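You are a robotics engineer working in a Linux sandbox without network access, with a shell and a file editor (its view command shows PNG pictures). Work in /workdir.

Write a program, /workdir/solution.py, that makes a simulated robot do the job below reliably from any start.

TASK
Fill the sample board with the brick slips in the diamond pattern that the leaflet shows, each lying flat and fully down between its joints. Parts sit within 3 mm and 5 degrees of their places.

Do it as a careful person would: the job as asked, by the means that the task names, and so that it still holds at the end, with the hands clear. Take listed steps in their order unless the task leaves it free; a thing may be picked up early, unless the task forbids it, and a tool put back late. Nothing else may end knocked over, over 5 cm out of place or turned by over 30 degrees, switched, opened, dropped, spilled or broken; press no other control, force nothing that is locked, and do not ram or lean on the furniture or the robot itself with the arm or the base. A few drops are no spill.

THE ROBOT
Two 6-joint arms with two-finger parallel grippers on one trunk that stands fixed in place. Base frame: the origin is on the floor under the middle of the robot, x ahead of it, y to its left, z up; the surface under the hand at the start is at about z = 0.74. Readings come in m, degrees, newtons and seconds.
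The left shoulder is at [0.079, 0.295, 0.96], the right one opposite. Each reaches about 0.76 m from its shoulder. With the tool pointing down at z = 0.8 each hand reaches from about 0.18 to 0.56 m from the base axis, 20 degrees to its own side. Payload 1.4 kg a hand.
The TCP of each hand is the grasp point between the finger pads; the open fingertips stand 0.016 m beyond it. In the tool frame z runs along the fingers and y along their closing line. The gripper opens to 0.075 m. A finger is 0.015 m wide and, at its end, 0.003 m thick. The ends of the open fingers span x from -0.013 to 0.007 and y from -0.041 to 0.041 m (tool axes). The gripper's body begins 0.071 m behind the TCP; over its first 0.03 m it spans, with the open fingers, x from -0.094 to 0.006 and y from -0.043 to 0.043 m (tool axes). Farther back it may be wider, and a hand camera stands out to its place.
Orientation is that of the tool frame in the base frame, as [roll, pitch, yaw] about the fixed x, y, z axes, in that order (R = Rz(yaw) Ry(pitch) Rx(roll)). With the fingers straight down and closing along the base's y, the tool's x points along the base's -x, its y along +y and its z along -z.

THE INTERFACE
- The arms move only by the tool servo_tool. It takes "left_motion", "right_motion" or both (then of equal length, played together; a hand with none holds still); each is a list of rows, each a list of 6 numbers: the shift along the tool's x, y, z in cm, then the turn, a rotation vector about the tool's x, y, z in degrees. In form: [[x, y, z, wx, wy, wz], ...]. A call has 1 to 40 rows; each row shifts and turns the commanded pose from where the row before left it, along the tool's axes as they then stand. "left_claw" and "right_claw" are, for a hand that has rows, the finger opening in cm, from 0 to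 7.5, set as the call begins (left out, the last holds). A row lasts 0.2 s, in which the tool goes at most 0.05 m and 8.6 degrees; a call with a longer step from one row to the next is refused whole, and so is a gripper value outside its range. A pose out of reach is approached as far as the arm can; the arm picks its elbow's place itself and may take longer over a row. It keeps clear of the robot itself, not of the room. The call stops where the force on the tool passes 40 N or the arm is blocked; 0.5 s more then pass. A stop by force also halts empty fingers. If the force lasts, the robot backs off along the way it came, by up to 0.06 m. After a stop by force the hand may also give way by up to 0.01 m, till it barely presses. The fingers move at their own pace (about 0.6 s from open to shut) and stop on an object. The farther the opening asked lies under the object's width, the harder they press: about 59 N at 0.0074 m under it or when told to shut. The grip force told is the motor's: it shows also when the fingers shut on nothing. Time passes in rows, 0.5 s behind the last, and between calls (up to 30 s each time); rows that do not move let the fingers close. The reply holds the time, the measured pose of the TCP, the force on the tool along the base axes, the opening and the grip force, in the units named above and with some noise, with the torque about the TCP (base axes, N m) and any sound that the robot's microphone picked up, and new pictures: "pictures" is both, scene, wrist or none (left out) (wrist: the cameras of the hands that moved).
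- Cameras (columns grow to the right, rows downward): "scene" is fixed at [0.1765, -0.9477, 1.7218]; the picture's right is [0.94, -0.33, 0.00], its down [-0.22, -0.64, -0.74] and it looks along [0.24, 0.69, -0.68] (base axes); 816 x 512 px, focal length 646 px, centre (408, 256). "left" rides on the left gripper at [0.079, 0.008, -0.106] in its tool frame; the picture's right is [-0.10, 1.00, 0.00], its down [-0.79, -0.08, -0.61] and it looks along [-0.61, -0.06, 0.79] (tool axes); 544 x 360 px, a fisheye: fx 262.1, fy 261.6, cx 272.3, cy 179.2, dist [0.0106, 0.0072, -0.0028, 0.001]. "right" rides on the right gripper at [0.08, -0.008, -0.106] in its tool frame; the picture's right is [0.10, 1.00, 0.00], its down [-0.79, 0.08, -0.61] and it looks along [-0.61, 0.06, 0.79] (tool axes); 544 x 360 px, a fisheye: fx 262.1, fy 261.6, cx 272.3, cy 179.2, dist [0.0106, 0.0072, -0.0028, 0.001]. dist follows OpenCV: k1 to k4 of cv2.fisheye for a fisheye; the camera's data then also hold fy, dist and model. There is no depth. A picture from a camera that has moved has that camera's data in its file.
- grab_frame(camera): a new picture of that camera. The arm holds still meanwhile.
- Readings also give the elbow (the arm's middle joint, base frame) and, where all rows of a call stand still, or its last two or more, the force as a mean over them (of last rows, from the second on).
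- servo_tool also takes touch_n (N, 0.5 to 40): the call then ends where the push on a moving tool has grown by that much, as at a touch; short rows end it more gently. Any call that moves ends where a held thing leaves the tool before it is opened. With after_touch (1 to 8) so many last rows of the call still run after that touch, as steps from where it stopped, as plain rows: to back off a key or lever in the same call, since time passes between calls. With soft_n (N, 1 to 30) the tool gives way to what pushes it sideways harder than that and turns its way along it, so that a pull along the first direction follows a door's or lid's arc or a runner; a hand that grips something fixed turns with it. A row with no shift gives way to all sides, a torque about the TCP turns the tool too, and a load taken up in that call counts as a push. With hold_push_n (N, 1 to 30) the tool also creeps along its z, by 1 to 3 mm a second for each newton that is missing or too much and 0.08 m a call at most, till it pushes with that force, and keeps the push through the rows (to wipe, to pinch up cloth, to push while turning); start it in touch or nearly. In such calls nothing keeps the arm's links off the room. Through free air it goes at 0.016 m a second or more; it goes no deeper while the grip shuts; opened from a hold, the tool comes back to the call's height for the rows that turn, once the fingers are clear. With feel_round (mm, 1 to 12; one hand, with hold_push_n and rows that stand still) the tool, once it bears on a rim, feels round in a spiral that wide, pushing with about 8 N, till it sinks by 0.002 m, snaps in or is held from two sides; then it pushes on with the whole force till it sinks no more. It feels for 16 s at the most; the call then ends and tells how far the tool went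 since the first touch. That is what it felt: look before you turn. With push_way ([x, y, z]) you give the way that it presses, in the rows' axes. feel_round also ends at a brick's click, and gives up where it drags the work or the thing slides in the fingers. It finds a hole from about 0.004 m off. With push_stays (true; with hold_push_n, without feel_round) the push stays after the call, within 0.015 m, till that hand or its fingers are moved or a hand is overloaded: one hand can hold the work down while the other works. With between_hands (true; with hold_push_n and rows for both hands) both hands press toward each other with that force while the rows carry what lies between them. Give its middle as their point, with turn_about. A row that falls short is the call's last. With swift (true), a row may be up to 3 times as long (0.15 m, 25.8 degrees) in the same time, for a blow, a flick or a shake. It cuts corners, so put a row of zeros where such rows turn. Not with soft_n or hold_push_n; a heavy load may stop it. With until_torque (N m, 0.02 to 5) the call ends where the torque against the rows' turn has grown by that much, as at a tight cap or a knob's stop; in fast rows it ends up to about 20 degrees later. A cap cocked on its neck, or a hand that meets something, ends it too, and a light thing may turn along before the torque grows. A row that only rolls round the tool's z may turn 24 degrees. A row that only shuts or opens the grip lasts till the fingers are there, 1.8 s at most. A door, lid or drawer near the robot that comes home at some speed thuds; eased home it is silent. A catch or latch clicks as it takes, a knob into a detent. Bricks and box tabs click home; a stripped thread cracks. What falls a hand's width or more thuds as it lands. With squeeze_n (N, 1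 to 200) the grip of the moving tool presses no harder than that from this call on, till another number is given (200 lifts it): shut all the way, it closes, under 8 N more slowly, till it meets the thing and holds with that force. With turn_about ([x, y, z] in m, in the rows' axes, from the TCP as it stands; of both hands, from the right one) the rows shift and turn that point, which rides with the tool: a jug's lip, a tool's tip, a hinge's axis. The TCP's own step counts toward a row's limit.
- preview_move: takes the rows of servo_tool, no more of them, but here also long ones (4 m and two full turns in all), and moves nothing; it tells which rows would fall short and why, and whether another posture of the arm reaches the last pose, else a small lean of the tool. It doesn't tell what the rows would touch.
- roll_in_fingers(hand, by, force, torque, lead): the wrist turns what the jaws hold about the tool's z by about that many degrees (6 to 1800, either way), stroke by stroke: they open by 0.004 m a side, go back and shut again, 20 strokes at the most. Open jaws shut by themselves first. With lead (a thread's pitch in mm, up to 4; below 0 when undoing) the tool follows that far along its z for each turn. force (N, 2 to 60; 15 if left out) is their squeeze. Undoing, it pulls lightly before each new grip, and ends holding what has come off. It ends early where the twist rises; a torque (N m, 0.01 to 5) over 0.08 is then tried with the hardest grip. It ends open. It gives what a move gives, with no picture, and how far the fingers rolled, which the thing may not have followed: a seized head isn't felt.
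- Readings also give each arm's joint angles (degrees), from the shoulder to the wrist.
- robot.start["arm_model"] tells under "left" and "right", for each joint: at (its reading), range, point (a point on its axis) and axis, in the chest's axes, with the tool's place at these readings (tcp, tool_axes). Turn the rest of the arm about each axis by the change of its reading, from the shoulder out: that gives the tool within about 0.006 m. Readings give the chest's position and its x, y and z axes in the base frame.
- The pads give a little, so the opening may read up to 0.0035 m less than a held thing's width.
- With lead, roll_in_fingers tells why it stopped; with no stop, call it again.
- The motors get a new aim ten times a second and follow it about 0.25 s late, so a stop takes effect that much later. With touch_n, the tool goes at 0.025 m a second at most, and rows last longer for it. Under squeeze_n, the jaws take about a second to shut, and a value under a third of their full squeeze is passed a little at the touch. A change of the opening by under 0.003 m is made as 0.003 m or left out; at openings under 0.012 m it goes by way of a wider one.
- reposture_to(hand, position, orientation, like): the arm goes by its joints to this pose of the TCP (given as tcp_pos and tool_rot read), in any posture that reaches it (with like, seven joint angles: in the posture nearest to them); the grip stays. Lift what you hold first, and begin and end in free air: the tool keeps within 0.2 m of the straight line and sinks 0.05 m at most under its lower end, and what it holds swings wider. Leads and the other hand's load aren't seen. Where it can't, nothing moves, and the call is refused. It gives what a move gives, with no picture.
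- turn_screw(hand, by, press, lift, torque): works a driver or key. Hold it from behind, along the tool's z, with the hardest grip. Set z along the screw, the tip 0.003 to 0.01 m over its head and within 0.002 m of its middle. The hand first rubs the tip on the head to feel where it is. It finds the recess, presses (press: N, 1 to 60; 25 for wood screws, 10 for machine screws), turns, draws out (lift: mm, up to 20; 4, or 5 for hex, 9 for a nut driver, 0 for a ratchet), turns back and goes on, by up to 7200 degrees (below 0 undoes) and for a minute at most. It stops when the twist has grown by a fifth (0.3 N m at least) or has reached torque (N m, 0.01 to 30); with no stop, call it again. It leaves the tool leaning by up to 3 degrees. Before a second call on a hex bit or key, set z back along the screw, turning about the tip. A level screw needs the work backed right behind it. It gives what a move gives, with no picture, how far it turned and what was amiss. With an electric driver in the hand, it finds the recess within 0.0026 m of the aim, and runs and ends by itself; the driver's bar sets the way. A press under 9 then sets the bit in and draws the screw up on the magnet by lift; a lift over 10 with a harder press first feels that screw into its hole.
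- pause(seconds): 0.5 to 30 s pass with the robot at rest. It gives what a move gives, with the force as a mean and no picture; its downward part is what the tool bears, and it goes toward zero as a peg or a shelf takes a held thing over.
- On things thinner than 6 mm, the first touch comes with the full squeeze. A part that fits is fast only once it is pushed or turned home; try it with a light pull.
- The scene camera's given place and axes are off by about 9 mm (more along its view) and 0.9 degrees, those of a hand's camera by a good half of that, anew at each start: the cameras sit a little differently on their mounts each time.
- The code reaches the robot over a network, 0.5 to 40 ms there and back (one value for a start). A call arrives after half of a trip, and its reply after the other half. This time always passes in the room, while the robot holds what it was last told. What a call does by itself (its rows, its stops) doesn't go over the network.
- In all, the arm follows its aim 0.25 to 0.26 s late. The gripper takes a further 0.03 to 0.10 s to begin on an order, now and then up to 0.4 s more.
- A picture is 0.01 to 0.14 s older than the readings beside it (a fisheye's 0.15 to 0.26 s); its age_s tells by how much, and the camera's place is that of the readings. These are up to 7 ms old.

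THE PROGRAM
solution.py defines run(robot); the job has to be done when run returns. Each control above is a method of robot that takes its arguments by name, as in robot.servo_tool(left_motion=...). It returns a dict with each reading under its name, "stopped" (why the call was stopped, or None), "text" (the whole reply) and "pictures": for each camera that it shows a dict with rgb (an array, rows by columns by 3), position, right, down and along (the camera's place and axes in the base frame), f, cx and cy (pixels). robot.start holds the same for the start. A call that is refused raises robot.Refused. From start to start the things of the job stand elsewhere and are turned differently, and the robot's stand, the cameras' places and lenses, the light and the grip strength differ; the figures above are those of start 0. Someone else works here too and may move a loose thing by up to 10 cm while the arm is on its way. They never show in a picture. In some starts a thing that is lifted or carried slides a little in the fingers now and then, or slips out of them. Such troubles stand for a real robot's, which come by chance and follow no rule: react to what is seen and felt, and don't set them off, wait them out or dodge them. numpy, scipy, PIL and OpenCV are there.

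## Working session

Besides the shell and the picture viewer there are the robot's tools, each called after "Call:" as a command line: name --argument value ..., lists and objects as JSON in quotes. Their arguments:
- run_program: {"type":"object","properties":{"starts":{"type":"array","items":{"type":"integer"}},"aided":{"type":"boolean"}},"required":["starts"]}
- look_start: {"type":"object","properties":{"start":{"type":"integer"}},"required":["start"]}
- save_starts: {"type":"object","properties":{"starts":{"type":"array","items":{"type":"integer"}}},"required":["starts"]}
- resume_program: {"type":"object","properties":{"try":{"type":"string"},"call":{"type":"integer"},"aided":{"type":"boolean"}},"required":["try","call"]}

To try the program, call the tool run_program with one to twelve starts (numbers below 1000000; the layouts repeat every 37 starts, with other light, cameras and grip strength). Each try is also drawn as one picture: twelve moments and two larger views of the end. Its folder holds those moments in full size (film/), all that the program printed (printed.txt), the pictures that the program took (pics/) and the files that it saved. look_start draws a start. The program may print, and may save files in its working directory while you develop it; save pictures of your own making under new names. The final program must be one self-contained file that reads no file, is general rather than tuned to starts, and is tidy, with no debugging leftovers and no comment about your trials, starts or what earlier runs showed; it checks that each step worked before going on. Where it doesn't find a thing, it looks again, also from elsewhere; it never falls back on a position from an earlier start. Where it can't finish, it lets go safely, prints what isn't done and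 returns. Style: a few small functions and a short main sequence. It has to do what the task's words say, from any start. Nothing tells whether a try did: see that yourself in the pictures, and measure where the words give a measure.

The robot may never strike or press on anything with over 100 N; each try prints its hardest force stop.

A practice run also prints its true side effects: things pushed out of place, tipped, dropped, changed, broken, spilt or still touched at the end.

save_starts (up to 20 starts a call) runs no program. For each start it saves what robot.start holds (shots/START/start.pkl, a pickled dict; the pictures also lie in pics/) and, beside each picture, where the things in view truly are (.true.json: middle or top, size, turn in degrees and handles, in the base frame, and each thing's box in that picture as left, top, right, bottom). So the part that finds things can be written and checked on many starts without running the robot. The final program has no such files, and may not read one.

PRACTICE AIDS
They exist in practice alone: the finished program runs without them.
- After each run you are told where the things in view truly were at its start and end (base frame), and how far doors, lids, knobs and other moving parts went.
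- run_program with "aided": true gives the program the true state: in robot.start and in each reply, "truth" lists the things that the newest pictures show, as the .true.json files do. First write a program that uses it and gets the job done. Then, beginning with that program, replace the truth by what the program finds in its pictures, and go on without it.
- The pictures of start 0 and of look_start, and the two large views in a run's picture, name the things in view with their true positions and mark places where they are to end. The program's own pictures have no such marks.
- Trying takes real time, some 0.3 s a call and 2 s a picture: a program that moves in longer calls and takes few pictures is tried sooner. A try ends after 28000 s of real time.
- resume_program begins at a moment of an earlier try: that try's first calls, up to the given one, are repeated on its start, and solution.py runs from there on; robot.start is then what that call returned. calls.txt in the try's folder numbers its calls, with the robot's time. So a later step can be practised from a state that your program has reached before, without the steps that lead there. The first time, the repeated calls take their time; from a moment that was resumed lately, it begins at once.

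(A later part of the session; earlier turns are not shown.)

```bash
cd /workdir && ls && wc -l src/* && cat build.sh mk.sh ed.py && cat src/a_geom* src/b_view* src/c_models*
```

```text
an1.py
an10.py
an11.py
an12.py
an13.py
an14.py
an15.py
an16.py
an17.py
an2.py
an3.py
an4.py
an5.py
an6.py
an7.py
an8.py
an9.py
bf.py
boards.pkl
build.sh
cal.pkl
dbg.py
ed.py
ev.py
ev2.py
ev3.py
ev4.py
exp
finger.pkl
fit0.pkl
kin.py
lay.py
lib.py
mk.sh
pics
runs
shots
show.py
solution.py
src
src_old
src_v1
start0
t.py
tk.py
v
   70 src/a_geom.py
  151 src/b_view.py
  136 src/c_models.py
   65 src/d_chain.py
  180 src/e_finding.py
  185 src/f_arm.py
  138 src/g_plan.py
  314 src/h_job.py
 1239 total
#!/bin/bash
cd /workdir; cat src/[a-y]_*.py > lib.py
#!/bin/bash
cd /workdir; ./build.sh; cat lib.py exp/rec.py > solution.py; python -c "import ast;ast.parse(open('solution.py').read())"
def sub(path,*pairs):
    s=open('/workdir/src/'+path).read()
    for a,b in zip(pairs[::2],pairs[1::2]):
        assert s.count(a)==1,(path,a,s.count(a))
        s=s.replace(a,b)
    open('/workdir/src/'+path,'w').write(s)
import itertools
from collections import namedtuple

import cv2
import numpy as np

DEG = np.pi / 180
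EX, EY, EZ = np.eye(3)


# ---------------------------------------------------------------- poses

def frame(shift=(0, 0, 0), turn=(0, 0, 0)):
    """The 4 x 4 pose with this place and this rotation vector."""
    pose = np.eye(4)
    pose[:3, :3] = cv2.Rodrigues(np.array(turn, float))[0]
    pose[:3, 3] = shift
    return pose


def from_axes(axes, place):
    """The pose whose x, y and z axes lie nearest to the three given."""
    u, _, v = np.linalg.svd(np.array(axes, float).T)
    pose = frame(place)
    pose[:3, :3] = u @ v
    return pose


def invert(pose):
    back = np.eye(4)
    back[:3, :3] = pose[:3, :3].T
    back[:3, 3] = -pose[:3, 3] @ pose[:3, :3]
    return back


def apply(pose, points):
    return np.asarray(points) @ pose[:3, :3].T + pose[:3, 3]


def twist(pose):
    """Shift and rotation vector of a pose, as six numbers."""
    r = pose[:3, :3]
    axis = np.array([r[2, 1] - r[1, 2], r[0, 2] - r[2, 0], r[1, 0] - r[0, 1]]) / 2
    sine = np.linalg.norm(axis)
    return np.r_[pose[:3, 3], axis * np.arctan2(sine, (np.trace(r) - 1) / 2) / max(sine, 1e-12)]


def twisted(six):
    return frame(six[:3], six[3:])


def doubt_of(shifts, turns):
    """The covariance of a pose with these standard deviations, in mm and degrees."""
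    return np.diag(np.r_[np.broadcast_to(shifts, 3) / 1000, np.broadcast_to(turns, 3) * DEG] ** 2)


def shifted(pose, shift):
    return frame(shift) @ pose


def heading(pose):
    return np.arctan2(pose[1, 0], pose[0, 0])


def unit(vectors):
    return vectors / (np.linalg.norm(vectors, axis=-1, keepdims=True) + 1e-12)


def corners(half):
    return np.array(list(itertools.product((-1, 1), repeat=3))) * half


# ---------------------------------------------------------------- pictures and edge fitting

# Points on edges, the way along each, and the way across it: to its brighter side or, where it has a hue,
# to the side that shows this hue. A crease shows it on both sides.
Edges = namedtuple("Edges", "points along across hue crease")
# A fitted pose, its covariance, and which of the edge points were found in the picture.
Fit = namedtuple("Fit", "pose cov found edges")


def edges_of(rows):
    return Edges(*(np.concatenate(part) for part in zip(np.zeros((5, 0, 3)), *rows)))


def edge(points, along, across, hue=0, crease=False):
    return Edges(*np.broadcast_arrays(points, along, across, hue, crease))


def some(edges, keep):
    return Edges(*(part[keep] for part in edges))


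def sample(image, pixels):
    """The image at fractional pixels, of shape (m, n, 2)."""
    pixels = pixels.astype(np.float32)
    return cv2.remap(image, pixels[..., 0], pixels[..., 1], cv2.INTER_LINEAR)


class View:
    """A picture of a hand's fisheye camera."""

    def __init__(self, picture, balance=1.0):
        self.lens = picture
        self.image = cv2.GaussianBlur((picture["rgb"] * balance).astype(np.float32), (0, 0), 0.7)
        self.read_pose = from_axes([picture[k] for k in ("right", "down", "along")], picture["position"])
        rows, columns = self.image.shape[:2]
        v, u = np.mgrid[:rows, :columns]
        self.usable = ((np.hypot(u - picture["cx"], v - picture["cy"]) < 0.505 * columns)
                       & (u > 2) & (v > 2) & (u < columns - 3) & (v < rows - 3))

    def project(self, points):
        """Pixels of points given in the camera's frame."""
        lens = self.lens
        radius = np.hypot(points[..., 0], points[..., 1]) + 1e-12
        angle = np.arctan2(radius, points[..., 2])
        scale = angle * np.polyval(np.r_[lens["dist"][::-1], 1], angle ** 2) / radius
        return np.stack([lens["f"] * points[..., 0] * scale + lens["cx"],
                         lens["fy"] * points[..., 1] * scale + lens["cy"]], -1)

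    def lookup(self, image, points):
        """The image's values where these points of the camera's frame are seen."""
        pixels = np.rint(self.project(points)).astype(int)
        return image[np.clip(pixels[..., 1], 0, len(image) - 1), np.clip(pixels[..., 0], 0, image.shape[1] - 1)]

    def rectify(self, image, camera, xs, ys, z):
        """The image laid onto a level grid, as seen by a camera at this pose."""
        grid = np.stack(np.broadcast_arrays(xs[:, None], ys, z), -1)
        return sample(image, self.project(apply(invert(camera), grid).astype(np.float32)))

    def sees(self, points):
        return self.lookup(self.usable, points)

    def cover(self, solids, margin=3):
        """Rule out the pixels that show these convex solids, each given by its corners."""
        mask = np.zeros(self.usable.shape, np.uint8)
        for solid in solids:
            cv2.fillConvexPoly(mask, cv2.convexHull(np.rint(self.project(solid)).astype(np.int32)), 1)
        self.usable = self.usable & (cv2.dilate(mask, np.ones((2 * margin + 1,) * 2, np.uint8)) == 0)

    def contrasts(self, pose, edges, reach):
        """Contrast across each edge in half pixels up to `reach`, and the pixels per change of pose."""
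        pixels = self.project(apply(pose, edges.points))
        slopes = np.stack([self.project(apply(pose, edges.points + 1e-5 * e)) - pixels for e in np.eye(3)], 1) / 1e-5
        along = unit(np.einsum("nk,nkc->nc", edges.along, slopes))
        across = along[:, ::-1] * (-1, 1)
        gain = np.einsum("nkc,nc->nk", slopes, across)
        side = np.where((gain * edges.across).sum(1) < 0, -1, 1)[:, None]
        across, gain = across * side, gain * side
        steps = np.arange(-2 * reach - 4, 2 * reach + 5) / 2
        line = pixels[:, None] + across[:, None] * steps[:, None]
        profile = sum(sample(self.image, line + along[:, None] * s) for s in (-1.5, 0, 1.5)) / 3
        grey, hue = profile.mean(2), np.einsum("nsc,nc->ns", profile, edges.hue)
        brighter, more_hue = grey[:, 5:-3] - grey[:, 3:-5], hue[:, 5:-3] - hue[:, 3:-5]
        hued = np.clip(hue / (grey + 10) / 0.13 - 0.2, 0, 1)
        outline = more_hue + 0.13 * np.linalg.norm(edges.hue, axis=1, keepdims=True) * np.abs(brighter)
        step = np.where(edges.crease[:, :1], np.abs(brighter) * hued[:, :-8], outline)
        contrast = np.where(edges.hue.any(1)[:, None], step * hued[:, 8:], brighter)
        level = grey.mean(1)[:, None] + 30
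        return contrast / level, np.hstack([gain, np.cross(edges.points, gain)])


def search_pose(view, pose, edges, doubt):
    """The change of pose, drawn from ever narrower clouds, that lays most edges on contrast."""
    rng, spread = np.random.default_rng(0), np.linalg.cholesky(doubt)
    blur = np.linalg.norm(view.contrasts(pose, edges, 1)[1] @ spread, axis=1)
    reach = int(np.clip(3 * np.percentile(blur, 80), 4, 40))
    contrast, gain = view.contrasts(pose, edges, reach)
    strength, gain = np.tanh(contrast / 0.1).astype(np.float32), gain @ spread
    best = np.zeros((1, 6))
    for width in (1, 0.6, 0.35, 0.2, 0.1, 0.05):
        blurred = cv2.GaussianBlur(strength, (0, 0), sigmaX=max(0.5, 0.25 * width * reach), sigmaY=0.01)
        cloud = np.vstack([best, best[rng.integers(len(best), size=800)] + rng.normal(size=(800, 6)) * width])
        at = np.clip(np.rint(2 * (cloud @ gain.T + reach)).astype(int), 0, 4 * reach)
        score = blurred[np.arange(len(gain)), at].mean(1) - 0.002 * (cloud ** 2).sum(1)
        best = cloud[np.argsort(-score)[:12]]
    return spread @ best[0]


def edge_offsets(view, pose, edges, reach):
    """How many pixels from its expected place each edge is seen, and whether it is seen at all."""
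    contrast, gain = view.contrasts(pose, edges, reach)
    peak = np.argmax(contrast[:, 1:-1], 1) + 1
    before, top, after = (contrast[np.arange(len(peak)), peak + k] for k in (-1, 0, 1))
    offset = (peak + 0.5 * (before - after) / np.minimum(before - 2 * top + after, -1e-9)) / 2 - reach
    return offset, (top > 0.02) & (top >= before) & (top >= after), gain


def align(view, pose, visible_edges, doubt):
    """Fit a model's pose in the camera's frame; `doubt` is the covariance of `pose` along the model's axes."""
    guess, edges, prior = pose, visible_edges(pose), np.linalg.inv(doubt)
    if len(edges.points) >= 12:
        pose = pose @ twisted(search_pose(view, pose, edges, doubt))
        edges = visible_edges(pose)
    if len(edges.points) < 12:
        return Fit(guess, doubt, np.zeros(len(edges.points), bool), edges)
    for reach in (4, 3, 3, 2, 2, 2):
        offset, found, gain = edge_offsets(view, pose, edges, reach)
        drift, change = twist(invert(guess) @ pose), np.zeros(6)
        for _ in range(5):
            weight = found / (1 + ((offset - gain @ change) / (0.25 * reach)) ** 2)
            information = gain.T @ (gain * weight[:, None]) + prior
            change = np.linalg.solve(information, gain.T @ (offset * weight) - prior @ drift)
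        pose = pose @ twisted(change)
    return Fit(pose, np.linalg.inv(information), found & (np.abs(offset - gain @ change) < 1), edges)


def support(fit):
    return fit.found.mean() if len(fit.found) else 0.0


def behind_boxes(eye, points, boxes):
    """Which points are hidden from `eye` by boxes, each given as (pose, half size)."""
    hidden = np.zeros(len(points), bool)
    for pose, half in boxes:
        start = apply(invert(pose), eye)
        ray = apply(invert(pose), points) - start + 1e-12
        low, high = (-half - start) / ray, (half - start) / ray
        enter, leave = np.minimum(low, high).max(1), np.maximum(low, high).min(1)
        hidden |= (enter < leave) & (enter < 1) & (leave > 0)
    return hidden


# ---------------------------------------------------------------- the hand's shape (tool frame)

TIP = 0.016
FINGER_Z = np.array([13.3, 11.3, 5.3, -2.7, -12.7, -22.7, -37.7, -52.7, -66.7]) * 1e-3
FINGER_THICK = np.array([2.5, 2.75, 3.7, 5.0, 6.5, 10.1, 16.1, 22.0, 25.0]) * 1e-3
FINGER_FRONT = np.array([6.8, 6.9, 7.0, 7.2, 7.3, 7.5, 7.8, 8.1, 8.4]) * 1e-3
FINGER_BACK = np.array([-4.5, -4.9, -11.9, -19.6, -27.9, -36.0, -48.0, -60.0, -71.0]) * 1e-3
PAD_RELIEF = -0.0004 + 0.04 * (FINGER_Z[0] - FINGER_Z)


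def finger_sections(opening, side):
    """The four corners of a finger at each height, from its tip to its root."""
    inner, outer = side * (opening / 2 + PAD_RELIEF), side * (opening / 2 + FINGER_THICK)
    return np.stack([np.c_[x, y, FINGER_Z] for x, y in (
        (FINGER_FRONT, outer), (FINGER_BACK, inner), (FINGER_FRONT, inner), (FINGER_BACK, outer))], 1)


def hand_solids(opening):
    solids = [corners((0.052, 0.0125, 0.02)) + (-0.043, y, -0.0837) for y in np.linspace(-0.055, 0.055, 6)]
    for side in (-1, 1):
        sections = finger_sections(opening, side)
        solids += [np.vstack(pair) for pair in zip(sections, sections[1:])]
    return solids


def hand_points(opening):
    """Points that mark out the fingers, the gripper's body and the camera."""
    fingers = np.vstack([finger_sections(opening, side) for side in (-1, 1)]).reshape(-1, 3) + EZ * (TIP - FINGER_Z[0])
    body = itertools.product(np.linspace(-0.094, 0.008, 4), np.linspace(-0.066, 0.066, 5), (-0.066, -0.101))
    return np.vstack([fingers, list(body), corners(0.02) + (0.087, 0, -0.115)])


def finger_outline(opening):
    """The edges at which the fingers stand dark against the table, seen from the hand's camera."""
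    rows = []
    for side in (-1, 1):
        sections = finger_sections(opening, side)
        for corner, last, bright in ((0, -0.0507, side * EY), (1, -0.0267, -side * EY)):
            heights = np.arange(0.0093, last, -0.002)
            line = np.stack([np.interp(-heights, -FINGER_Z, c) for c in sections[:, corner].T], 1)
            rows.append(edge(line, unit(np.gradient(line, axis=0)), bright))
        tip = np.linspace(sections[0, 0], sections[0, 2], 5)[1:-1]
        rows += [edge(tip, EY, EX + EZ)] * 2
    return edges_of(rows)


# ---------------------------------------------------------------- the board and the slips
# The board's frame lies at the middle of the label, level with the joints' tops, x away from the robot.
# A slip's frame lies at its middle, x along its course, z through its face.

COURSE, STRETCH = 0.060, 0.110
JOINT_TOP, JOINT_FOOT = 0.0025, 0.0045      # half widths of a joint, above and below its chamfer
CHAMFER, POCKET_DEPTH = 0.003, 0.010
FULL, HALF = np.array([0.050, 0.025, 0.010]), np.array([0.0225, 0.025, 0.010])
BEVEL = 0.00025
SIZE = {"red": FULL, "yellow": FULL, "grey": FULL, "half": HALF}
# A slip's tint against the board's (log of red over green, and of green over blue), how far that may stray,
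# and a blend of red, green and blue that is high on the slip and nought on the board.
TINT = {"red": (0.64, 0.18), "half": (0.64, 0.18), "yellow": (0.18, 0.52), "grey": (-0.02, -0.18)}
TINT_SPREAD = {"red": 0.33, "half": 0.33, "yellow": 0.22, "grey": 0.115}
HUE = {"red": (1, -0.5, -0.5), "half": (1, -0.5, -0.5), "yellow": (0.5, 0.3, -0.8), "grey": (-1.2, -1.2, 2.4)}
LEAFLET = (("red", "yellow", "red"),
           ("half", "grey", "grey", "half"),
           ("grey", None, "grey"),
           ("half", "grey", "grey", "half"),
           ("red", "yellow", "red"))


class Pocket:
    """A place between the joints, and the kind of slip that belongs in it."""

    def __init__(self, kind, course, x, y):
        self.kind, self.course = kind, course
        self.middle = np.array([x, y, 0.0])
        self.cell = SIZE[kind][1::-1] + 0.005
        self.seat = frame((x, y, SIZE[kind][2] - POCKET_DEPTH), (0, 0, 90 * DEG))
        self.filled, self.slides = False, 0


def leaflet_pockets():
    pockets = []
    for course, kinds in enumerate(LEAFLET):
        y = 1.5 * STRETCH
        for kind in kinds:
            length = STRETCH / 2 if kind == "half" else STRETCH
            if kind:
                pockets.append(Pocket(kind, course, (2 - course) * COURSE, y - length / 2))
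            y -= length
    return pockets


def pocket_edges(view, pose, pocket):
    """The edges of an empty pocket's walls that the camera can tell apart."""
    eye, rows = invert(pose)[:3, 3], []
    for axis, sign in itertools.product((0, 1), (-1, 1)):
        out, along = sign * np.eye(3)[axis], np.eye(3)[1 - axis]
        span = pocket.cell[1 - axis] - 0.009
        centre = pocket.middle + out * pocket.cell[axis] + np.linspace(-span, span, int(span / 0.0035))[:, None] * along
        lines = [centre - out * JOINT_TOP, centre - out * JOINT_FOOT - EZ * CHAMFER,
                 centre - out * JOINT_FOOT - EZ * POCKET_DEPTH]
        distance = np.linalg.norm(centre - eye, axis=1)
        sight = unit(centre - eye)
        lean = np.arctan2(sight @ out, -sight[:, 2])
        pixels = view.lens["f"] / distance
        chamfer = pixels * ((JOINT_FOOT - JOINT_TOP) * np.cos(lean) + CHAMFER * np.sin(lean))
        wall = pixels * (POCKET_DEPTH - CHAMFER) * np.sin(lean)
        rows += [edge(lines[0][(wall < 0.7) | (chamfer > 3.5)], along, out),
                 edge(lines[1][(wall > 3) & (chamfer > 3.5)], along, out),
                 edge(lines[2][wall > 3], along, -out)]
    edges = edges_of(rows)
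    mouth = edges.points + (eye - edges.points) * (-edges.points[:, 2:] / (eye[2] - edges.points[:, 2:]))
    return some(edges, (np.abs(mouth - pocket.middle)[:, :2] < pocket.cell - JOINT_TOP + 1e-4).all(1))


def slip_edges(view, pose, kind, step=0.004):
    """The edges of a slip that face the camera and that it can tell apart."""
    eye, half, rows = invert(pose)[:3, 3], SIZE[kind] - BEVEL, []
    for axis, i, j in ((0, 1, 2), (1, 0, 2), (2, 0, 1)):
        span = half[axis] - 0.003
        for si, sj in itertools.product((-1, 1), repeat=2):
            points = np.zeros((int((span + 0.026) / step), 3))
            points[:, axis], points[:, i], points[:, j] = np.linspace(-span, span, len(points)), si * half[i], sj * half[j]
            sight = np.array([si * eye[i] - half[i], sj * eye[j] - half[j]])
            widths = 2 * half[[j, i]] * sight / np.hypot(*sight) * view.lens["f"] / np.linalg.norm(eye)
            if widths.max() > 2.5:
                inward = -si * np.eye(3)[i] - sj * np.eye(3)[j]
                rows.append(edge(points, np.eye(3)[axis], inward, HUE[kind], widths.min() > 2.5))
    return edges_of(rows)


def in_sight(view, pose, edges, boxes=()):
    """The edges that neither the hand nor boxes hide; the boxes are given in the model's frame."""
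    keep = view.sees(apply(pose, edges.points))
    return some(edges, keep & ~behind_boxes(invert(pose)[:3, 3], edges.points, boxes))
```

```bash
cd /workdir && cat src/d_chain* src/e_finding*
```

```text
# ---------------------------------------------------------------- the arms

JOINTS = [0, 1, 3, 4, 5, 6]


class Chain:
    """An arm's kinematics as its readings have it."""

    def __init__(self, start, side):
        model = start["arm_model"][side]
        chest = from_axes(start["chest axes"], start["chest position"])
        self.zero = np.radians(model["at"])[JOINTS]
        self.limits = np.radians(model["range"])[JOINTS].T
        self.points = apply(chest, model["point"])[JOINTS]
        self.axes = unit(np.array(model["axis"])[JOINTS] @ chest[:3, :3].T)
        self.home = chest @ from_axes(model["tool_axes"], model["tcp"])
        self.spins = np.zeros((6, 4, 4))
        self.spins[:, :3, :3] = np.cross(np.eye(3), self.axes[:, None])
        self.spins[:, :3, 3] = np.cross(self.points, self.axes)

    def links(self, joints):
        angles = (joints - self.zero)[:, None, None]
        turns = np.eye(4) + np.sin(angles) * self.spins + (1 - np.cos(angles)) * self.spins @ self.spins
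        return np.array(list(itertools.accumulate(turns, np.matmul)))

    def tool(self, joints):
        return self.links(joints)[-1] @ self.home

    def jacobian(self, joints):
        """The tool's twist, in its own axes, for a turn of each joint."""
        links = self.links(joints)
        links = invert(links[-1] @ self.home) @ links
        axes = np.einsum("nij,nj->ni", links[:, :3, :3], self.axes)
        points = np.einsum("nij,nj->ni", links[:, :3, :3], self.points) + links[:, :3, 3]
        return np.vstack([np.cross(points, axes).T, axes.T])

    def solve(self, pose, joints=None):
        """The joint angles, elbow up, that give this pose; None if there are none."""
        if joints is None:
            out = complex(*(apply(pose, -0.16 * EZ) - self.points[0])[:2])
            swing, roll = self.axes[0, 2] * np.angle([out, -out / complex(*pose[:2, 0])])
            joints = np.r_[swing, np.radians([40, 80, 50, 90]), roll]
        for _ in range(20):
            miss = twist(invert(self.tool(joints)) @ pose)
            if np.abs(miss).max() < 1e-6:
                return joints
            slopes = self.jacobian(joints)
            step = np.linalg.solve(slopes.T @ slopes + 1e-8 * np.eye(6), slopes.T @ miss)
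            joints = joints + step * min(1, 0.4 / np.abs(step).max())
        return None

    def rows(self, start, end, step):
        """Rows for servo_tool that take the joints evenly from start to end, by at most `step` a row."""
        for count in itertools.count(1):
            poses = [self.tool(joints) for joints in np.linspace(start, end, count + 1)]
            rows = np.array([twist(invert(a) @ b) for a, b in zip(poses, poses[1:])])
            if np.linalg.norm(rows[:, :3], axis=1).max() < step and np.linalg.norm(rows[:, 3:], axis=1).max() < 8.4 * DEG:
                return (rows * np.repeat([100, 1 / DEG], 3)).tolist()


def read_pose(reply, side):
    roll, pitch, yaw = np.radians(reply[side + "_tool_rot"])
    return frame(reply[side + "_tcp_pos"], EZ * yaw) @ frame(turn=EY * pitch) @ frame(turn=EX * roll)


# ---------------------------------------------------------------- finding the board and the slips

TABLE = -0.022                              # the table's height in the board's frame
BOARD_BOX = (frame(EZ * TABLE), np.array([0.165, 0.18, -TABLE]))
GRID = 0.003
Slip = namedtuple("Slip", "kind pose")


def white_balance(view, camera, pockets):
    """The gains of red, green and blue that make the floors of the pockets grey."""
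    floors = apply(invert(camera), [pocket.middle - EZ * POCKET_DEPTH for pocket in pockets])
    colours = view.lookup(cv2.blur(view.image, (7, 7)), floors[view.sees(floors)])
    return np.median(colours.mean(1, keepdims=True) / colours, 0)


def colour_maps(view):
    """For each kind, an image that is 1 where its colour shows, -1 where not, and 0 where nothing is seen."""
    logs = np.log(cv2.GaussianBlur(view.image, (0, 0), 0.8) + 4)
    tints = logs[..., :2] - logs[..., 1:]
    return {kind: (np.clip(2.3 - 2.3 * np.linalg.norm(tints - tint, axis=2) / TINT_SPREAD[kind], -1, 1)
                   * view.usable).astype(np.float32) for kind, tint in TINT.items()}


def turned_grid(reach, yaw):
    """The coordinates of a square of grid cells, in axes that are turned by `yaw`."""
    steps = GRID * np.arange(-int(reach / GRID), int(reach / GRID) + 1)
    return np.stack(np.meshgrid(steps, steps, indexing="ij"), -1) @ frame(turn=EZ * yaw)[:2, :2]


def ridges(image):
    return cv2.GaussianBlur(image, (0, 0), 0.8) - cv2.GaussianBlur(image, (0, 0), 2.5)


def joint_pattern(pockets, yaw):
    cells = turned_grid(0.21, yaw)
    inside = (np.abs(cells) < (2.5 * COURSE + JOINT_TOP, 1.5 * STRETCH + JOINT_TOP)).all(2)
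    for pocket in pockets:
        inside &= (np.abs(cells - pocket.middle[:2]) > pocket.cell - JOINT_TOP).any(2)
    return ridges(inside.astype(np.float32))


def board_guesses(view, camera, pockets):
    """Likely poses of the board in the camera's frame, for a camera that may be tipped unknowingly."""
    xs = ys = np.arange(-0.39, 0.39, GRID)
    patterns = {yaw: joint_pattern(pockets, yaw) for yaw in np.radians(np.arange(-18, 19, 3))}
    relief, guesses = np.log(view.image.mean(2) + 10), []
    for tip in itertools.product(np.radians([-7, -3.5, 0, 3.5, 7]), repeat=2):
        tipped = frame(camera[:3, 3], tip + (0,)) @ shifted(camera, -camera[:3, 3])
        level = np.clip(ridges(view.rectify(relief, tipped, xs, ys, 0)), -0.1, 0.1)
        level *= cv2.erode(view.rectify(view.usable.astype(np.uint8), tipped, xs, ys, 0), np.ones((5, 5)))
        for yaw, pattern in patterns.items():
            _, score, _, (j, i) = cv2.minMaxLoc(cv2.filter2D(level, -1, pattern, borderType=cv2.BORDER_CONSTANT))
            guesses.append((score, invert(tipped) @ frame((xs[i], ys[j], 0), EZ * yaw)))
    return [pose for _, pose in sorted(guesses, key=lambda guess: -guess[0])[:4]]


def slip_boxes(slips, margin=-0.0005):
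    return [(slip.pose, SIZE[slip.kind] + margin) for slip in slips]


def seated(pockets):
    return [Slip(pocket.kind, pocket.seat) for pocket in pockets if pocket.filled]


def fit_board(view, pose, doubt, pockets, loose):
    """Fit the board by its empty pockets and the slips that sit in the others."""
    def visible_edges(pose):
        rows = [pocket_edges(view, pose, pocket) for pocket in pockets if not pocket.filled]
        for slip in seated(pockets):
            edges = slip_edges(view, pose @ slip.pose, slip.kind, 0.007)
            turn = slip.pose[:3, :3].T
            edges = Edges(apply(slip.pose, edges.points), edges.along @ turn, edges.across @ turn, *edges[3:])
            rows.append(some(edges, edges.points[:, 2] > 0.008))
        return in_sight(view, pose, edges_of(rows), slip_boxes(seated(pockets) + loose))

    first = align(view, pose, visible_edges, doubt)
    return align(view, first.pose, visible_edges, doubt_of(2, 0.7))


def fit_slip(view, camera, slip, doubt, others=()):
    """Fit a slip whose pose in the board's frame is roughly known; gives the slip and the fit."""
    def visible_edges(pose):
        boxes = [(invert(camera @ pose) @ box, half) for box, half in slip_boxes(others) + [BOARD_BOX]]
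        return in_sight(view, pose, slip_edges(view, pose, slip.kind), boxes)

    fit = align(view, invert(camera) @ slip.pose, visible_edges, doubt)
    return Slip(slip.kind, camera @ fit.pose), fit


def face_points(slip, inset=0.004):
    """Points spread over a slip's face, in the board's frame."""
    x, y, z = SIZE[slip.kind] - (inset, inset, 0)
    return apply(slip.pose, list(itertools.product(np.linspace(-x, x, 9), np.linspace(-y, y, 5), [z])))


def colour_share(view, colours, camera, slip):
    """From 1 if the slip's whole face shows its colour to -1 if it shows another; 0 if it is hidden."""
    return view.lookup(colours[slip.kind], apply(invert(camera), face_points(slip))).mean()


def share_shown(view, camera, slip, distance=0.44):
    """How much of a slip and its surround is in the picture; 0 if the camera is too far or too low."""
    sight = camera[:3, 3] - slip.pose[:3, 3]
    shown = view.sees(apply(invert(camera), face_points(slip, -0.004)))
    return shown.mean() * (np.linalg.norm(sight) < distance and unit(sight)[2] > 0.5)


def sides_seen(fit):
    """On how many of a slip's four sides edges were found; 0 if too many of all its edges were not."""
    level = fit.edges.along[:, 2] == 0
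    sides = [fit.found & level & (fit.edges.across[:, axis] == sign) for axis in (0, 1) for sign in (-1, 1)]
    return sum(side.sum() >= 4 for side in sides) * (support(fit) > 0.58)


def evenness(view, camera, slip):
    """The share of a slip's face that is as bright at the rim as a little farther in."""
    rim, inner = (view.lookup(view.image, apply(invert(camera), face_points(slip, inset))).sum(1) + 10
                  for inset in (0.002, 0.009))
    return (np.abs(np.log(rim / inner)) < 0.15).mean()


def footprint_pattern(kind, yaw):
    outside = (np.abs(turned_grid(0.066, yaw)) - SIZE[kind][:2]).max(2)
    inside, ring = outside < -0.001, (outside > 0.001) & (outside < 0.008)
    return (inside / inside.sum() - 0.5 * ring / ring.sum()).astype(np.float32)


def slip_guesses(view, colours, camera, floor):
    """Slips that would explain the colours if they lay flat at this height, with a score for each."""
    xs, ys = (camera[axis, 3] + np.arange(-0.33, 0.33, GRID) for axis in (0, 1))
    yaws = np.radians(np.arange(0, 180, 7.5))
    for kind, half in SIZE.items():
        ground = np.minimum(*(view.rectify(colours[kind], camera, xs, ys, floor + z) for z in (0.012, 2 * half[2])))
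        scores = np.array([cv2.filter2D(ground, -1, footprint_pattern(kind, yaw)) for yaw in yaws])
        best = scores.max(0)
        for i, j in np.argwhere((best > 0.6) & (best == cv2.dilate(best, np.ones((11, 11))))):
            guess = Slip(kind, frame((xs[i], ys[j], floor + half[2]), EZ * yaws[scores[:, i, j].argmax()]))
            yield best[i, j], guess
            if kind == "half":
                yield best[i, j], Slip(kind, guess.pose @ frame(turn=EZ * 90 * DEG))


def touches(points, boxes):
    return any((np.abs(apply(invert(pose), points)) < half).all(1).any() for pose, half in boxes)


def overlap(one, other):
    """Whether two slips would take up the same room."""
    return any(touches(face_points(a, 0.012) - 0.01 * a.pose[:3, 2], slip_boxes([b]))
               for a, b in ((one, other), (other, one)))


def on_board(slip):
    return (np.abs(face_points(slip, 0)[:, :2]) < BOARD_BOX[1][:2]).all(1).any()


def find_slips(view, camera, placed, strays):
    """The loose slips in good view: those flat on the table and, if asked, strays that lie anyhow on the board."""
    colours, found = colour_maps(view), []
    searches = [(TABLE, doubt_of((4, 4, 1.5), (0.6, 0.6, 6)))]
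    searches += [(floor, doubt_of(5, (12, 7, 6))) for floor in (-0.008, 0.004) if strays]
    for floor, doubt in searches:
        for score, guess in slip_guesses(view, colours, camera, floor):
            sides, shown = (3, 0.6) if floor == TABLE and guess.kind != "half" else (4, 0.8)
            if share_shown(view, camera, guess) < shown or not (floor == TABLE or on_board(guess)):
                continue
            slip, fit = fit_slip(view, camera, guess, doubt, placed)
            if sides_seen(fit) >= sides:
                score += 2 * support(fit) + 2 * evenness(view, camera, slip) + 0.004 * fit.found.sum()
                found.append((score + 0.1 * (floor == TABLE), slip))
    slips = []
    for _, slip in sorted(found, key=lambda pair: -pair[0]):
        face = face_points(slip, 0.008)
        beyond = face + 0.2 * (face - camera[:3, 3])
        rivals = slips + [other for other in placed if TINT[other.kind] == TINT[slip.kind]]
        if behind_boxes(camera[:3, 3], beyond, slip_boxes(rivals)).mean() < 0.6:
            slips.append(slip)
    return slips
```

```bash
cd /workdir && cat src/f_arm* src/g_plan*
```

```text
# ---------------------------------------------------------------- an arm that learns its errors

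BOARD_GUESS = np.array([0.4, 0.0, 0.762])
# What may be off, and what changes from look to look: six joints, the camera's mount, the board's pose.
ERROR_SPREAD = np.r_[np.radians([1, 1.5, 1.5, 4, 4, 4]), [0.003] * 3, [0.6 * DEG] * 3, 0.2, 0.2, 0.01, [0.4 * DEG] * 2, 0.3]
JITTER = np.r_[[0.15 * DEG] * 6, [0.0004] * 3, [0.05 * DEG] * 3, np.zeros(6)]
# How far each joint trails its command, and how much farther for each metre that the arm is stretched out.
FRICTION, FRICTION_BY_REACH = np.radians([[0.11, 0.05, 0.24, 0.15, 0.14, 0.13], [0, 1.45, 0, 0, 0, 0]])
STILL = [[0.0] * 6]
HOVER = 0.05
STAND_FRONT, STAND_TOP = 0.167, 0.878       # the robot keeps its hands out of the stand that it is built on


class Arm(Chain):
    """An arm in the board's frame."""

    def __init__(self, robot, side):
        super().__init__(robot.start, side)
        self.robot, self.side, self.sign = robot, side, 1 if side == "left" else -1
        self.mount = invert(read_pose(robot.start, side)) @ View(robot.start["pictures"][side]).read_pose
        self.errors, self.lasting, self.doubt = np.zeros(18), np.zeros(18), np.diag(ERROR_SPREAD ** 2)
        self.aim, self.sag, self.slack = self.zero, np.zeros(6), np.zeros(6)
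        self.balance = 1.0
        self.note(robot.start)

    def note(self, reply):
        self.reply, self.opening = reply, reply[self.side + "_grip_width"]
        coarse = np.radians(reply[self.side + "_joint angles"])[JOINTS]
        fine = self.solve(read_pose(reply, self.side), coarse)
        self.joints = coarse if fine is None else fine

    def board(self, errors=None):
        """The board's pose in the base frame."""
        return shifted(twisted((self.errors if errors is None else errors)[12:]), BOARD_GUESS)

    def camera(self, joints=None, errors=None):
        joints, errors = self.joints if joints is None else joints, self.errors if errors is None else errors
        return invert(self.board(errors)) @ self.tool(joints + errors[:6]) @ self.mount @ twisted(errors[6:12])

    def hand(self, joints=None):
        """The true pose of the TCP."""
        return self.camera(joints) @ invert(self.mount)

    def joints_for(self, hand, near=None):
        """The joint readings at which the TCP truly has this pose; None if there are none."""
        offsets = self.errors[:6]
        tool = self.board() @ hand @ self.mount @ invert(self.mount @ twisted(self.errors[6:12]))
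        joints = self.solve(tool, None if near is None else near + offsets)
        return None if joints is None else joints - offsets

    def expected_board(self, errors):
        """The board's pose in the camera's frame, and how it changes with each error."""
        camera = self.camera(errors=errors)
        slopes = [twist(camera @ invert(self.camera(errors=errors + 1e-6 * e))) / 1e-6 for e in np.eye(18)]
        return invert(camera), np.array(slopes).T

    def board_doubt(self):
        slopes = self.expected_board(self.errors)[1]
        return slopes @ (self.doubt + np.diag(JITTER ** 2)) @ slopes.T

    def learn(self, fit):
        """Take a sight of the board into the errors, as an iterated Kalman filter does."""
        doubt = self.doubt + np.diag((0.2 * JITTER) ** 2)
        total = doubt + np.diag(JITTER ** 2)
        for _ in range(4):
            pose, slopes = self.expected_board(self.errors)
            weights = slopes.T @ np.linalg.inv(slopes @ total @ slopes.T + fit.cov)
            news = weights @ (twist(invert(pose) @ fit.pose) + slopes @ (self.errors - self.lasting))
            self.errors = self.lasting + total @ news
        self.lasting = self.lasting + doubt @ news
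        doubt = doubt - doubt @ weights @ slopes @ doubt
        self.doubt = (doubt + doubt.T) / 2

    def picture(self):
        return self.robot.grab_frame(camera=self.side)["pictures"][self.side]

    def fit_fingers(self):
        """Find where the camera truly sits by the fingers' outline; tells whether that was seen."""
        view, outline = View(self.picture()), finger_outline(self.opening)
        fit = align(view, invert(self.mount), lambda pose: outline, doubt_of(6, 0.4))
        fit = align(view, fit.pose, lambda pose: outline, doubt_of(1.5, 0.3))
        if support(fit) > 0.7:
            self.mount = invert(fit.pose)
        return support(fit) > 0.7

    def view(self):
        """A new picture, with the hand's own parts ruled out."""
        view = View(self.picture(), self.balance)
        view.cover([apply(invert(self.mount), solid) for solid in hand_solids(self.opening)])
        return view

    def strain(self, hand, opening, rise=0.04):
        """How near a pose, and the way up from it, come to the arm's limits: 0 if at ease, inf if beyond them."""
        if np.linalg.norm(apply(self.board(), hand[:3, 3]) - self.points[1]) > 0.76:
            return np.inf
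        raised = self.joints_for(shifted(hand, EZ * rise))
        joints = None if raised is None else self.joints_for(hand, raised)
        if joints is None:
            return np.inf
        room = np.minimum(joints - self.limits[0], self.limits[1] - joints) - 4 * DEG
        room[2] = min(raised[2], joints[2]) - 22 * DEG
        points = apply(self.tool(joints), hand_points(opening))
        gap = np.maximum(points[:, 0] - STAND_FRONT, points[:, 2] - STAND_TOP).min()
        ease = np.r_[room / np.radians([8, 8, 20, 8, 8, 8]), gap / 0.006]
        return np.inf if ease.min() < 0 else np.clip(1 - ease, 0, 1).sum()

    def servo(self, rows, claw=None):
        """Play rows, in as many calls as they need; tells whether they ran through."""
        for first in range(0, len(rows), 40):
            orders = {self.side + "_motion": rows[first:first + 40]}
            if claw is not None:
                orders[self.side + "_claw"] = 100 * claw
            self.note(self.robot.servo_tool(**orders))
            if self.reply["stopped"]:
                trace("STOPPED", self.reply["stopped"])
                self.aim = self.joints
                return False
        return True

    def reposture(self, position, orientation):
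        """Go to a pose as it is read, which also makes the commanded pose known."""
        self.note(self.robot.reposture_to(hand=self.side, position=position, orientation=orientation))
        commanded = read_pose({"_tcp_pos": position, "_tool_rot": orientation}, "")
        self.aim, self.sag, self.slack = self.solve(commanded, self.joints), np.zeros(6), np.zeros(6)

    def drive(self, path, step=0.01, claw=None, free=True):
        """Move through these joint angles, aiming past each by as much as weight and friction hold the joints back."""
        if any(goal is None for goal in path):
            return False
        rows, joints = [], self.joints
        for goal in path:
            way = np.clip((goal - joints) / (0.08 * DEG), -1, 1)
            friction = FRICTION + FRICTION_BY_REACH * np.linalg.norm(self.tool(goal)[:2, 3] - self.points[0, :2])
            self.slack = self.slack + np.abs(way) * (np.sign(way) * friction - self.slack)
            lead = self.sag + self.slack
            start = joints + lead if not rows else self.aim
            rows = (rows or self.rows(self.aim, start, 0.01)) + self.rows(start, goal + lead, step)
            self.aim, joints = goal + lead, goal
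        if not self.servo(rows + STILL, claw):
            return False
        if free:
            self.sag = np.clip(self.aim - self.joints - self.slack, -2.5 * DEG, 2.5 * DEG)
        return True

    def miss(self, hand):
        """How far the ends of a slip between the fingers are from where this pose has them; height counts less."""
        points = np.array([[-0.04, 0, 0.02], [0.04, 0, 0.02]])
        return np.linalg.norm((apply(self.hand(), points) - apply(hand, points)) * (1, 1, 0.4), axis=1).max()

    def go(self, *hands, **manner):
        """Go a short way through these poses; tells whether nothing stopped the arm."""
        done = self.drive([self.joints_for(hand, self.joints) for hand in hands], **manner)
        trace("  go", m6(invert(frame(hands[-1][:3, 3])) @ self.hand() @ invert(shifted(hands[-1], -hands[-1][:3, 3]))), self.reply[self.side + "_ft_force"])
        return done

    def close_in(self, hand, heights, within):
        """Step down through these heights over a pose, correcting on the way; tells whether the last was met."""
        for i, height in enumerate(heights + heights[-1:] * 3):
            goal = shifted(hand, EZ * height)
            if not self.go(goal):
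                return False
            if i + 1 >= len(heights) and self.miss(goal) < within:
                break
        return self.miss(goal) < 3 * within

    def travel(self, hands, lowest, load=(), **manner):
        """Go a long way through poses, keeping the hand and the points of its load above a height."""
        points, path = np.vstack([hand_points(self.opening), *load]), [self.joints]
        for hand in hands:
            goal = self.joints_for(hand)
            if goal is not None:
                path += list(np.linspace(path[-1], goal, 2 + int(np.abs(goal - path[-1]).max() / (15 * DEG)))[1:])
        for i, joints in enumerate(path[:-1]):
            on_way = self.hand(joints)
            raised = self.joints_for(shifted(on_way, EZ * max(0, lowest - apply(on_way, points)[:, 2].min())), joints)
            path[i] = joints if raised is None else raised
        return goal is not None and self.drive(path, step=0.035, **manner)

    def rise(self):
        return self.go(shifted(self.hand(), EZ * 0.015), shifted(self.hand(), EZ * HOVER))

    def claw(self, opening):
        return self.servo(STILL * 3, claw=opening)


# ---------------------------------------------------------------- choosing grips and moves

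# A slip to carry: how it lies in the hand, the hand's pose and opening to take it, and where it is to lie.
Carry = namedtuple("Carry", "arm slip hand opening held target")
# A slip to slide under the shut fingertips: the hand's pose on its face, and the way to go.
Slide = namedtuple("Slide", "arm slip hand opening way")
NO_MOVE = (np.inf, None)
LABEL = frame(EZ * FULL[2], EZ * 90 * DEG)  # where a slip is passed from one grip to another
ABOUT_TURN = frame(turn=EZ * np.pi)
TABLE_BOX = (frame(EZ * (TABLE - 0.106)), np.array([1, 1, 0.1]))
# All the room that the leaflet's easel may take up behind the board.
EASEL_BOX = (frame((0.19, 0, TABLE), EY * 27 * DEG) @ frame((0.1, 0, 0.14)), np.array([0.1, 0.28, 0.16]))


def downward(place, yaw, lean=0.0):
    """The hand with its fingertips on a place, leaning by so many degrees about its closing line."""
    return (frame(place, EZ * yaw * DEG) @ frame(turn=EX * np.pi) @ frame(turn=EY * lean * DEG)
            @ frame((-0.001, 0, -TIP)))


def cheapest(options):
    return min(options, key=lambda option: option[0], default=NO_MOVE)


def least_strain(arm, options, opening):
    """Of hand poses, each with a cost, the one for which that cost and the arm's strain are least."""
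    best = NO_MOVE
    for cost, hand in sorted(options, key=lambda option: option[0]):
        if cost < best[0]:
            best = cheapest([best, (cost + arm.strain(hand, opening), hand)])
    return best


def span(held):
    """The width of a held slip between the fingers."""
    return 2 * np.abs(np.rint(held.pose[1, :3])) @ SIZE[held.kind]


def near_easel(hand, opening):
    points = apply(hand, hand_points(opening))
    return touches(points[points[:, 2] > 0.025], [EASEL_BOX])


def grips(kind):
    """The ways in which a slip may lie in the hand, each with a cost, the best first."""
    options = []
    for lean, depth, yaw in itertools.product((0, -12, 12, -24, 24, -33, 33), (0.013, 0.008), (0, 90)):
        if yaw == 0 or kind == "half":
            hand = downward(EZ * (SIZE[kind][2] - depth + 0.005 * abs(np.sin(lean * DEG))), yaw, lean)
            options.append(((lean / 28) ** 2 + 1.5 * (depth < 0.01) + 0.2 * (yaw > 0), Slip(kind, invert(hand))))
    return sorted(options, key=lambda option: option[0])


def best_pick(arm, slip, held, obstacles):
    """The cost, pose and opening of the hand that takes a slip into this grip."""
    for extra, room in ((0, 0.016), (1, 0.007)):
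        opening, options = span(held) + room, []
        for turn, tilt in itertools.product((np.eye(4), ABOUT_TURN), (0, -8, 8)):
            tilted = frame(EZ * TIP, EX * tilt * DEG) @ frame(-EZ * TIP)
            hand = slip.pose @ turn @ invert(held.pose) @ tilted
            if not touches(apply(hand, hand_points(opening)), obstacles) and not near_easel(hand, opening):
                options.append((extra + abs(tilt) / 8, hand))
        if options:
            return least_strain(arm, options, opening) + (opening,)
    return np.inf, None, None


def best_setting(arm, held, target):
    """The cost and pose of the hand that sets a held slip down: flat or, for reach, with one edge first."""
    options = []
    for turn, side, tilt in itertools.product((np.eye(4), ABOUT_TURN), (-1, 1), (0, 6, 12, 20, 28)):
        across = side * np.rint(held.pose[1, :3]) * (1, 1, 0)
        low_edge = SIZE[held.kind] * (across - EZ)
        tipped = frame(low_edge - across * tilt * 6e-5, np.cross(EZ, across) * tilt * DEG) @ frame(-low_edge)
        hand = target @ turn @ tipped @ invert(held.pose)
        if apply(hand, hand_points(0.05)[72:])[:, 2].min() > 0.025:
            options.append((tilt / 8, hand))
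    return least_strain(arm, options, span(held) + 0.007)


def obstacles_for(slip, slips):
    others = [other for other in slips if other is not slip]
    return slip_boxes(others, 0.0015) + [BOARD_BOX, TABLE_BOX]


def best_carry(arm, choices, target, slips):
    """The cheapest way for an arm to carry one of the slips, each with a cost, to a target."""
    best = NO_MOVE
    for grip_cost, held in grips(choices[0][1].kind):
        if grip_cost + cheapest(choices)[0] >= best[0]:
            break
        grip_cost += best_setting(arm, held, target)[0]
        for cost, slip in choices:
            if grip_cost + cost < best[0]:
                pick_cost, hand, opening = best_pick(arm, slip, held, obstacles_for(slip, slips))
                best = cheapest([best, (grip_cost + cost + pick_cost, Carry(arm, slip, hand, opening, held, target))])
    return best


def best_slide(arm, slip, way):
    """The cost and move by which an arm slides a slip along a way."""
    out = unit((apply(arm.board(), slip.pose[:3, 3]) - arm.points[0]) * (1, 1, 0)) @ arm.board()[:3, :3]
    face, options = apply(slip.pose, EZ * FULL[2]), []
    for lean in (0, -15, 15, -25, 25, -35, 35):
        hand = downward(face, np.degrees(np.arctan2(-out[1], -out[0])), lean)
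        cost = (lean / 28) ** 2 + near_easel(hand, 0) + arm.strain(shifted(hand, way), 0)
        options.append((cost, hand))
    cost, hand = least_strain(arm, options, 0)
    return cost, Slide(arm, slip, hand, 0.075, way)


def best_fetch(arm, slip, slips):
    """The cheapest slide over the table that brings a slip to where the arm can take it."""
    best, held, obstacles = NO_MOVE, grips(slip.kind)[0][1], obstacles_for(slip, slips)
    for length, angle in itertools.product((0.05, 0.08, 0.11, 0.15), np.radians(np.arange(0, 360, 22.5))):
        way, cost = length * np.array([np.cos(angle), np.sin(angle), 0]), 10 * length
        stages = [Slip(slip.kind, shifted(slip.pose, share * way)) for share in (0.4, 0.7, 1, 1.15)]
        cost += sum(touches(face_points(stage, -0.003) - EZ * 0.01, obstacles) for stage in stages)
        if cost < best[0] and not on_board(stages[-1]) and abs(stages[-1].pose[1, 3]) < 0.52:
            cost += best_pick(arm, stages[2], held, obstacles)[0] + min(1, best_pick(arm, stages[1], held, obstacles)[0])
            if cost < best[0]:
                slide_cost, slide = best_slide(arm, slip, way)
                best = cheapest([best, (cost + slide_cost, slide)])
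    return best


def best_gaze(arm, point, distance):
    """The hand's pose from which the camera looks down on a point, past the shut fingers."""
    sight = unit(np.array([-0.3, 0, 1]))
    options = []
    for yaw, lean, slant in itertools.product((90, -90, 135, -135, 180), (17, 0), (0, 15, 30, -20)):
        hand = frame(turn=-EY * slant * DEG) @ downward(np.zeros(3), yaw, lean)
        hand = shifted(hand, point - apply(hand, arm.mount[:3, 3] + distance * sight))
        if not near_easel(hand, 0):
            options.append((3 * (1 + (hand[:3, :3] @ sight)[2]) + 0.1 * (yaw != 90 * arm.sign), hand))
    return least_strain(arm, options, 0)[1]
```

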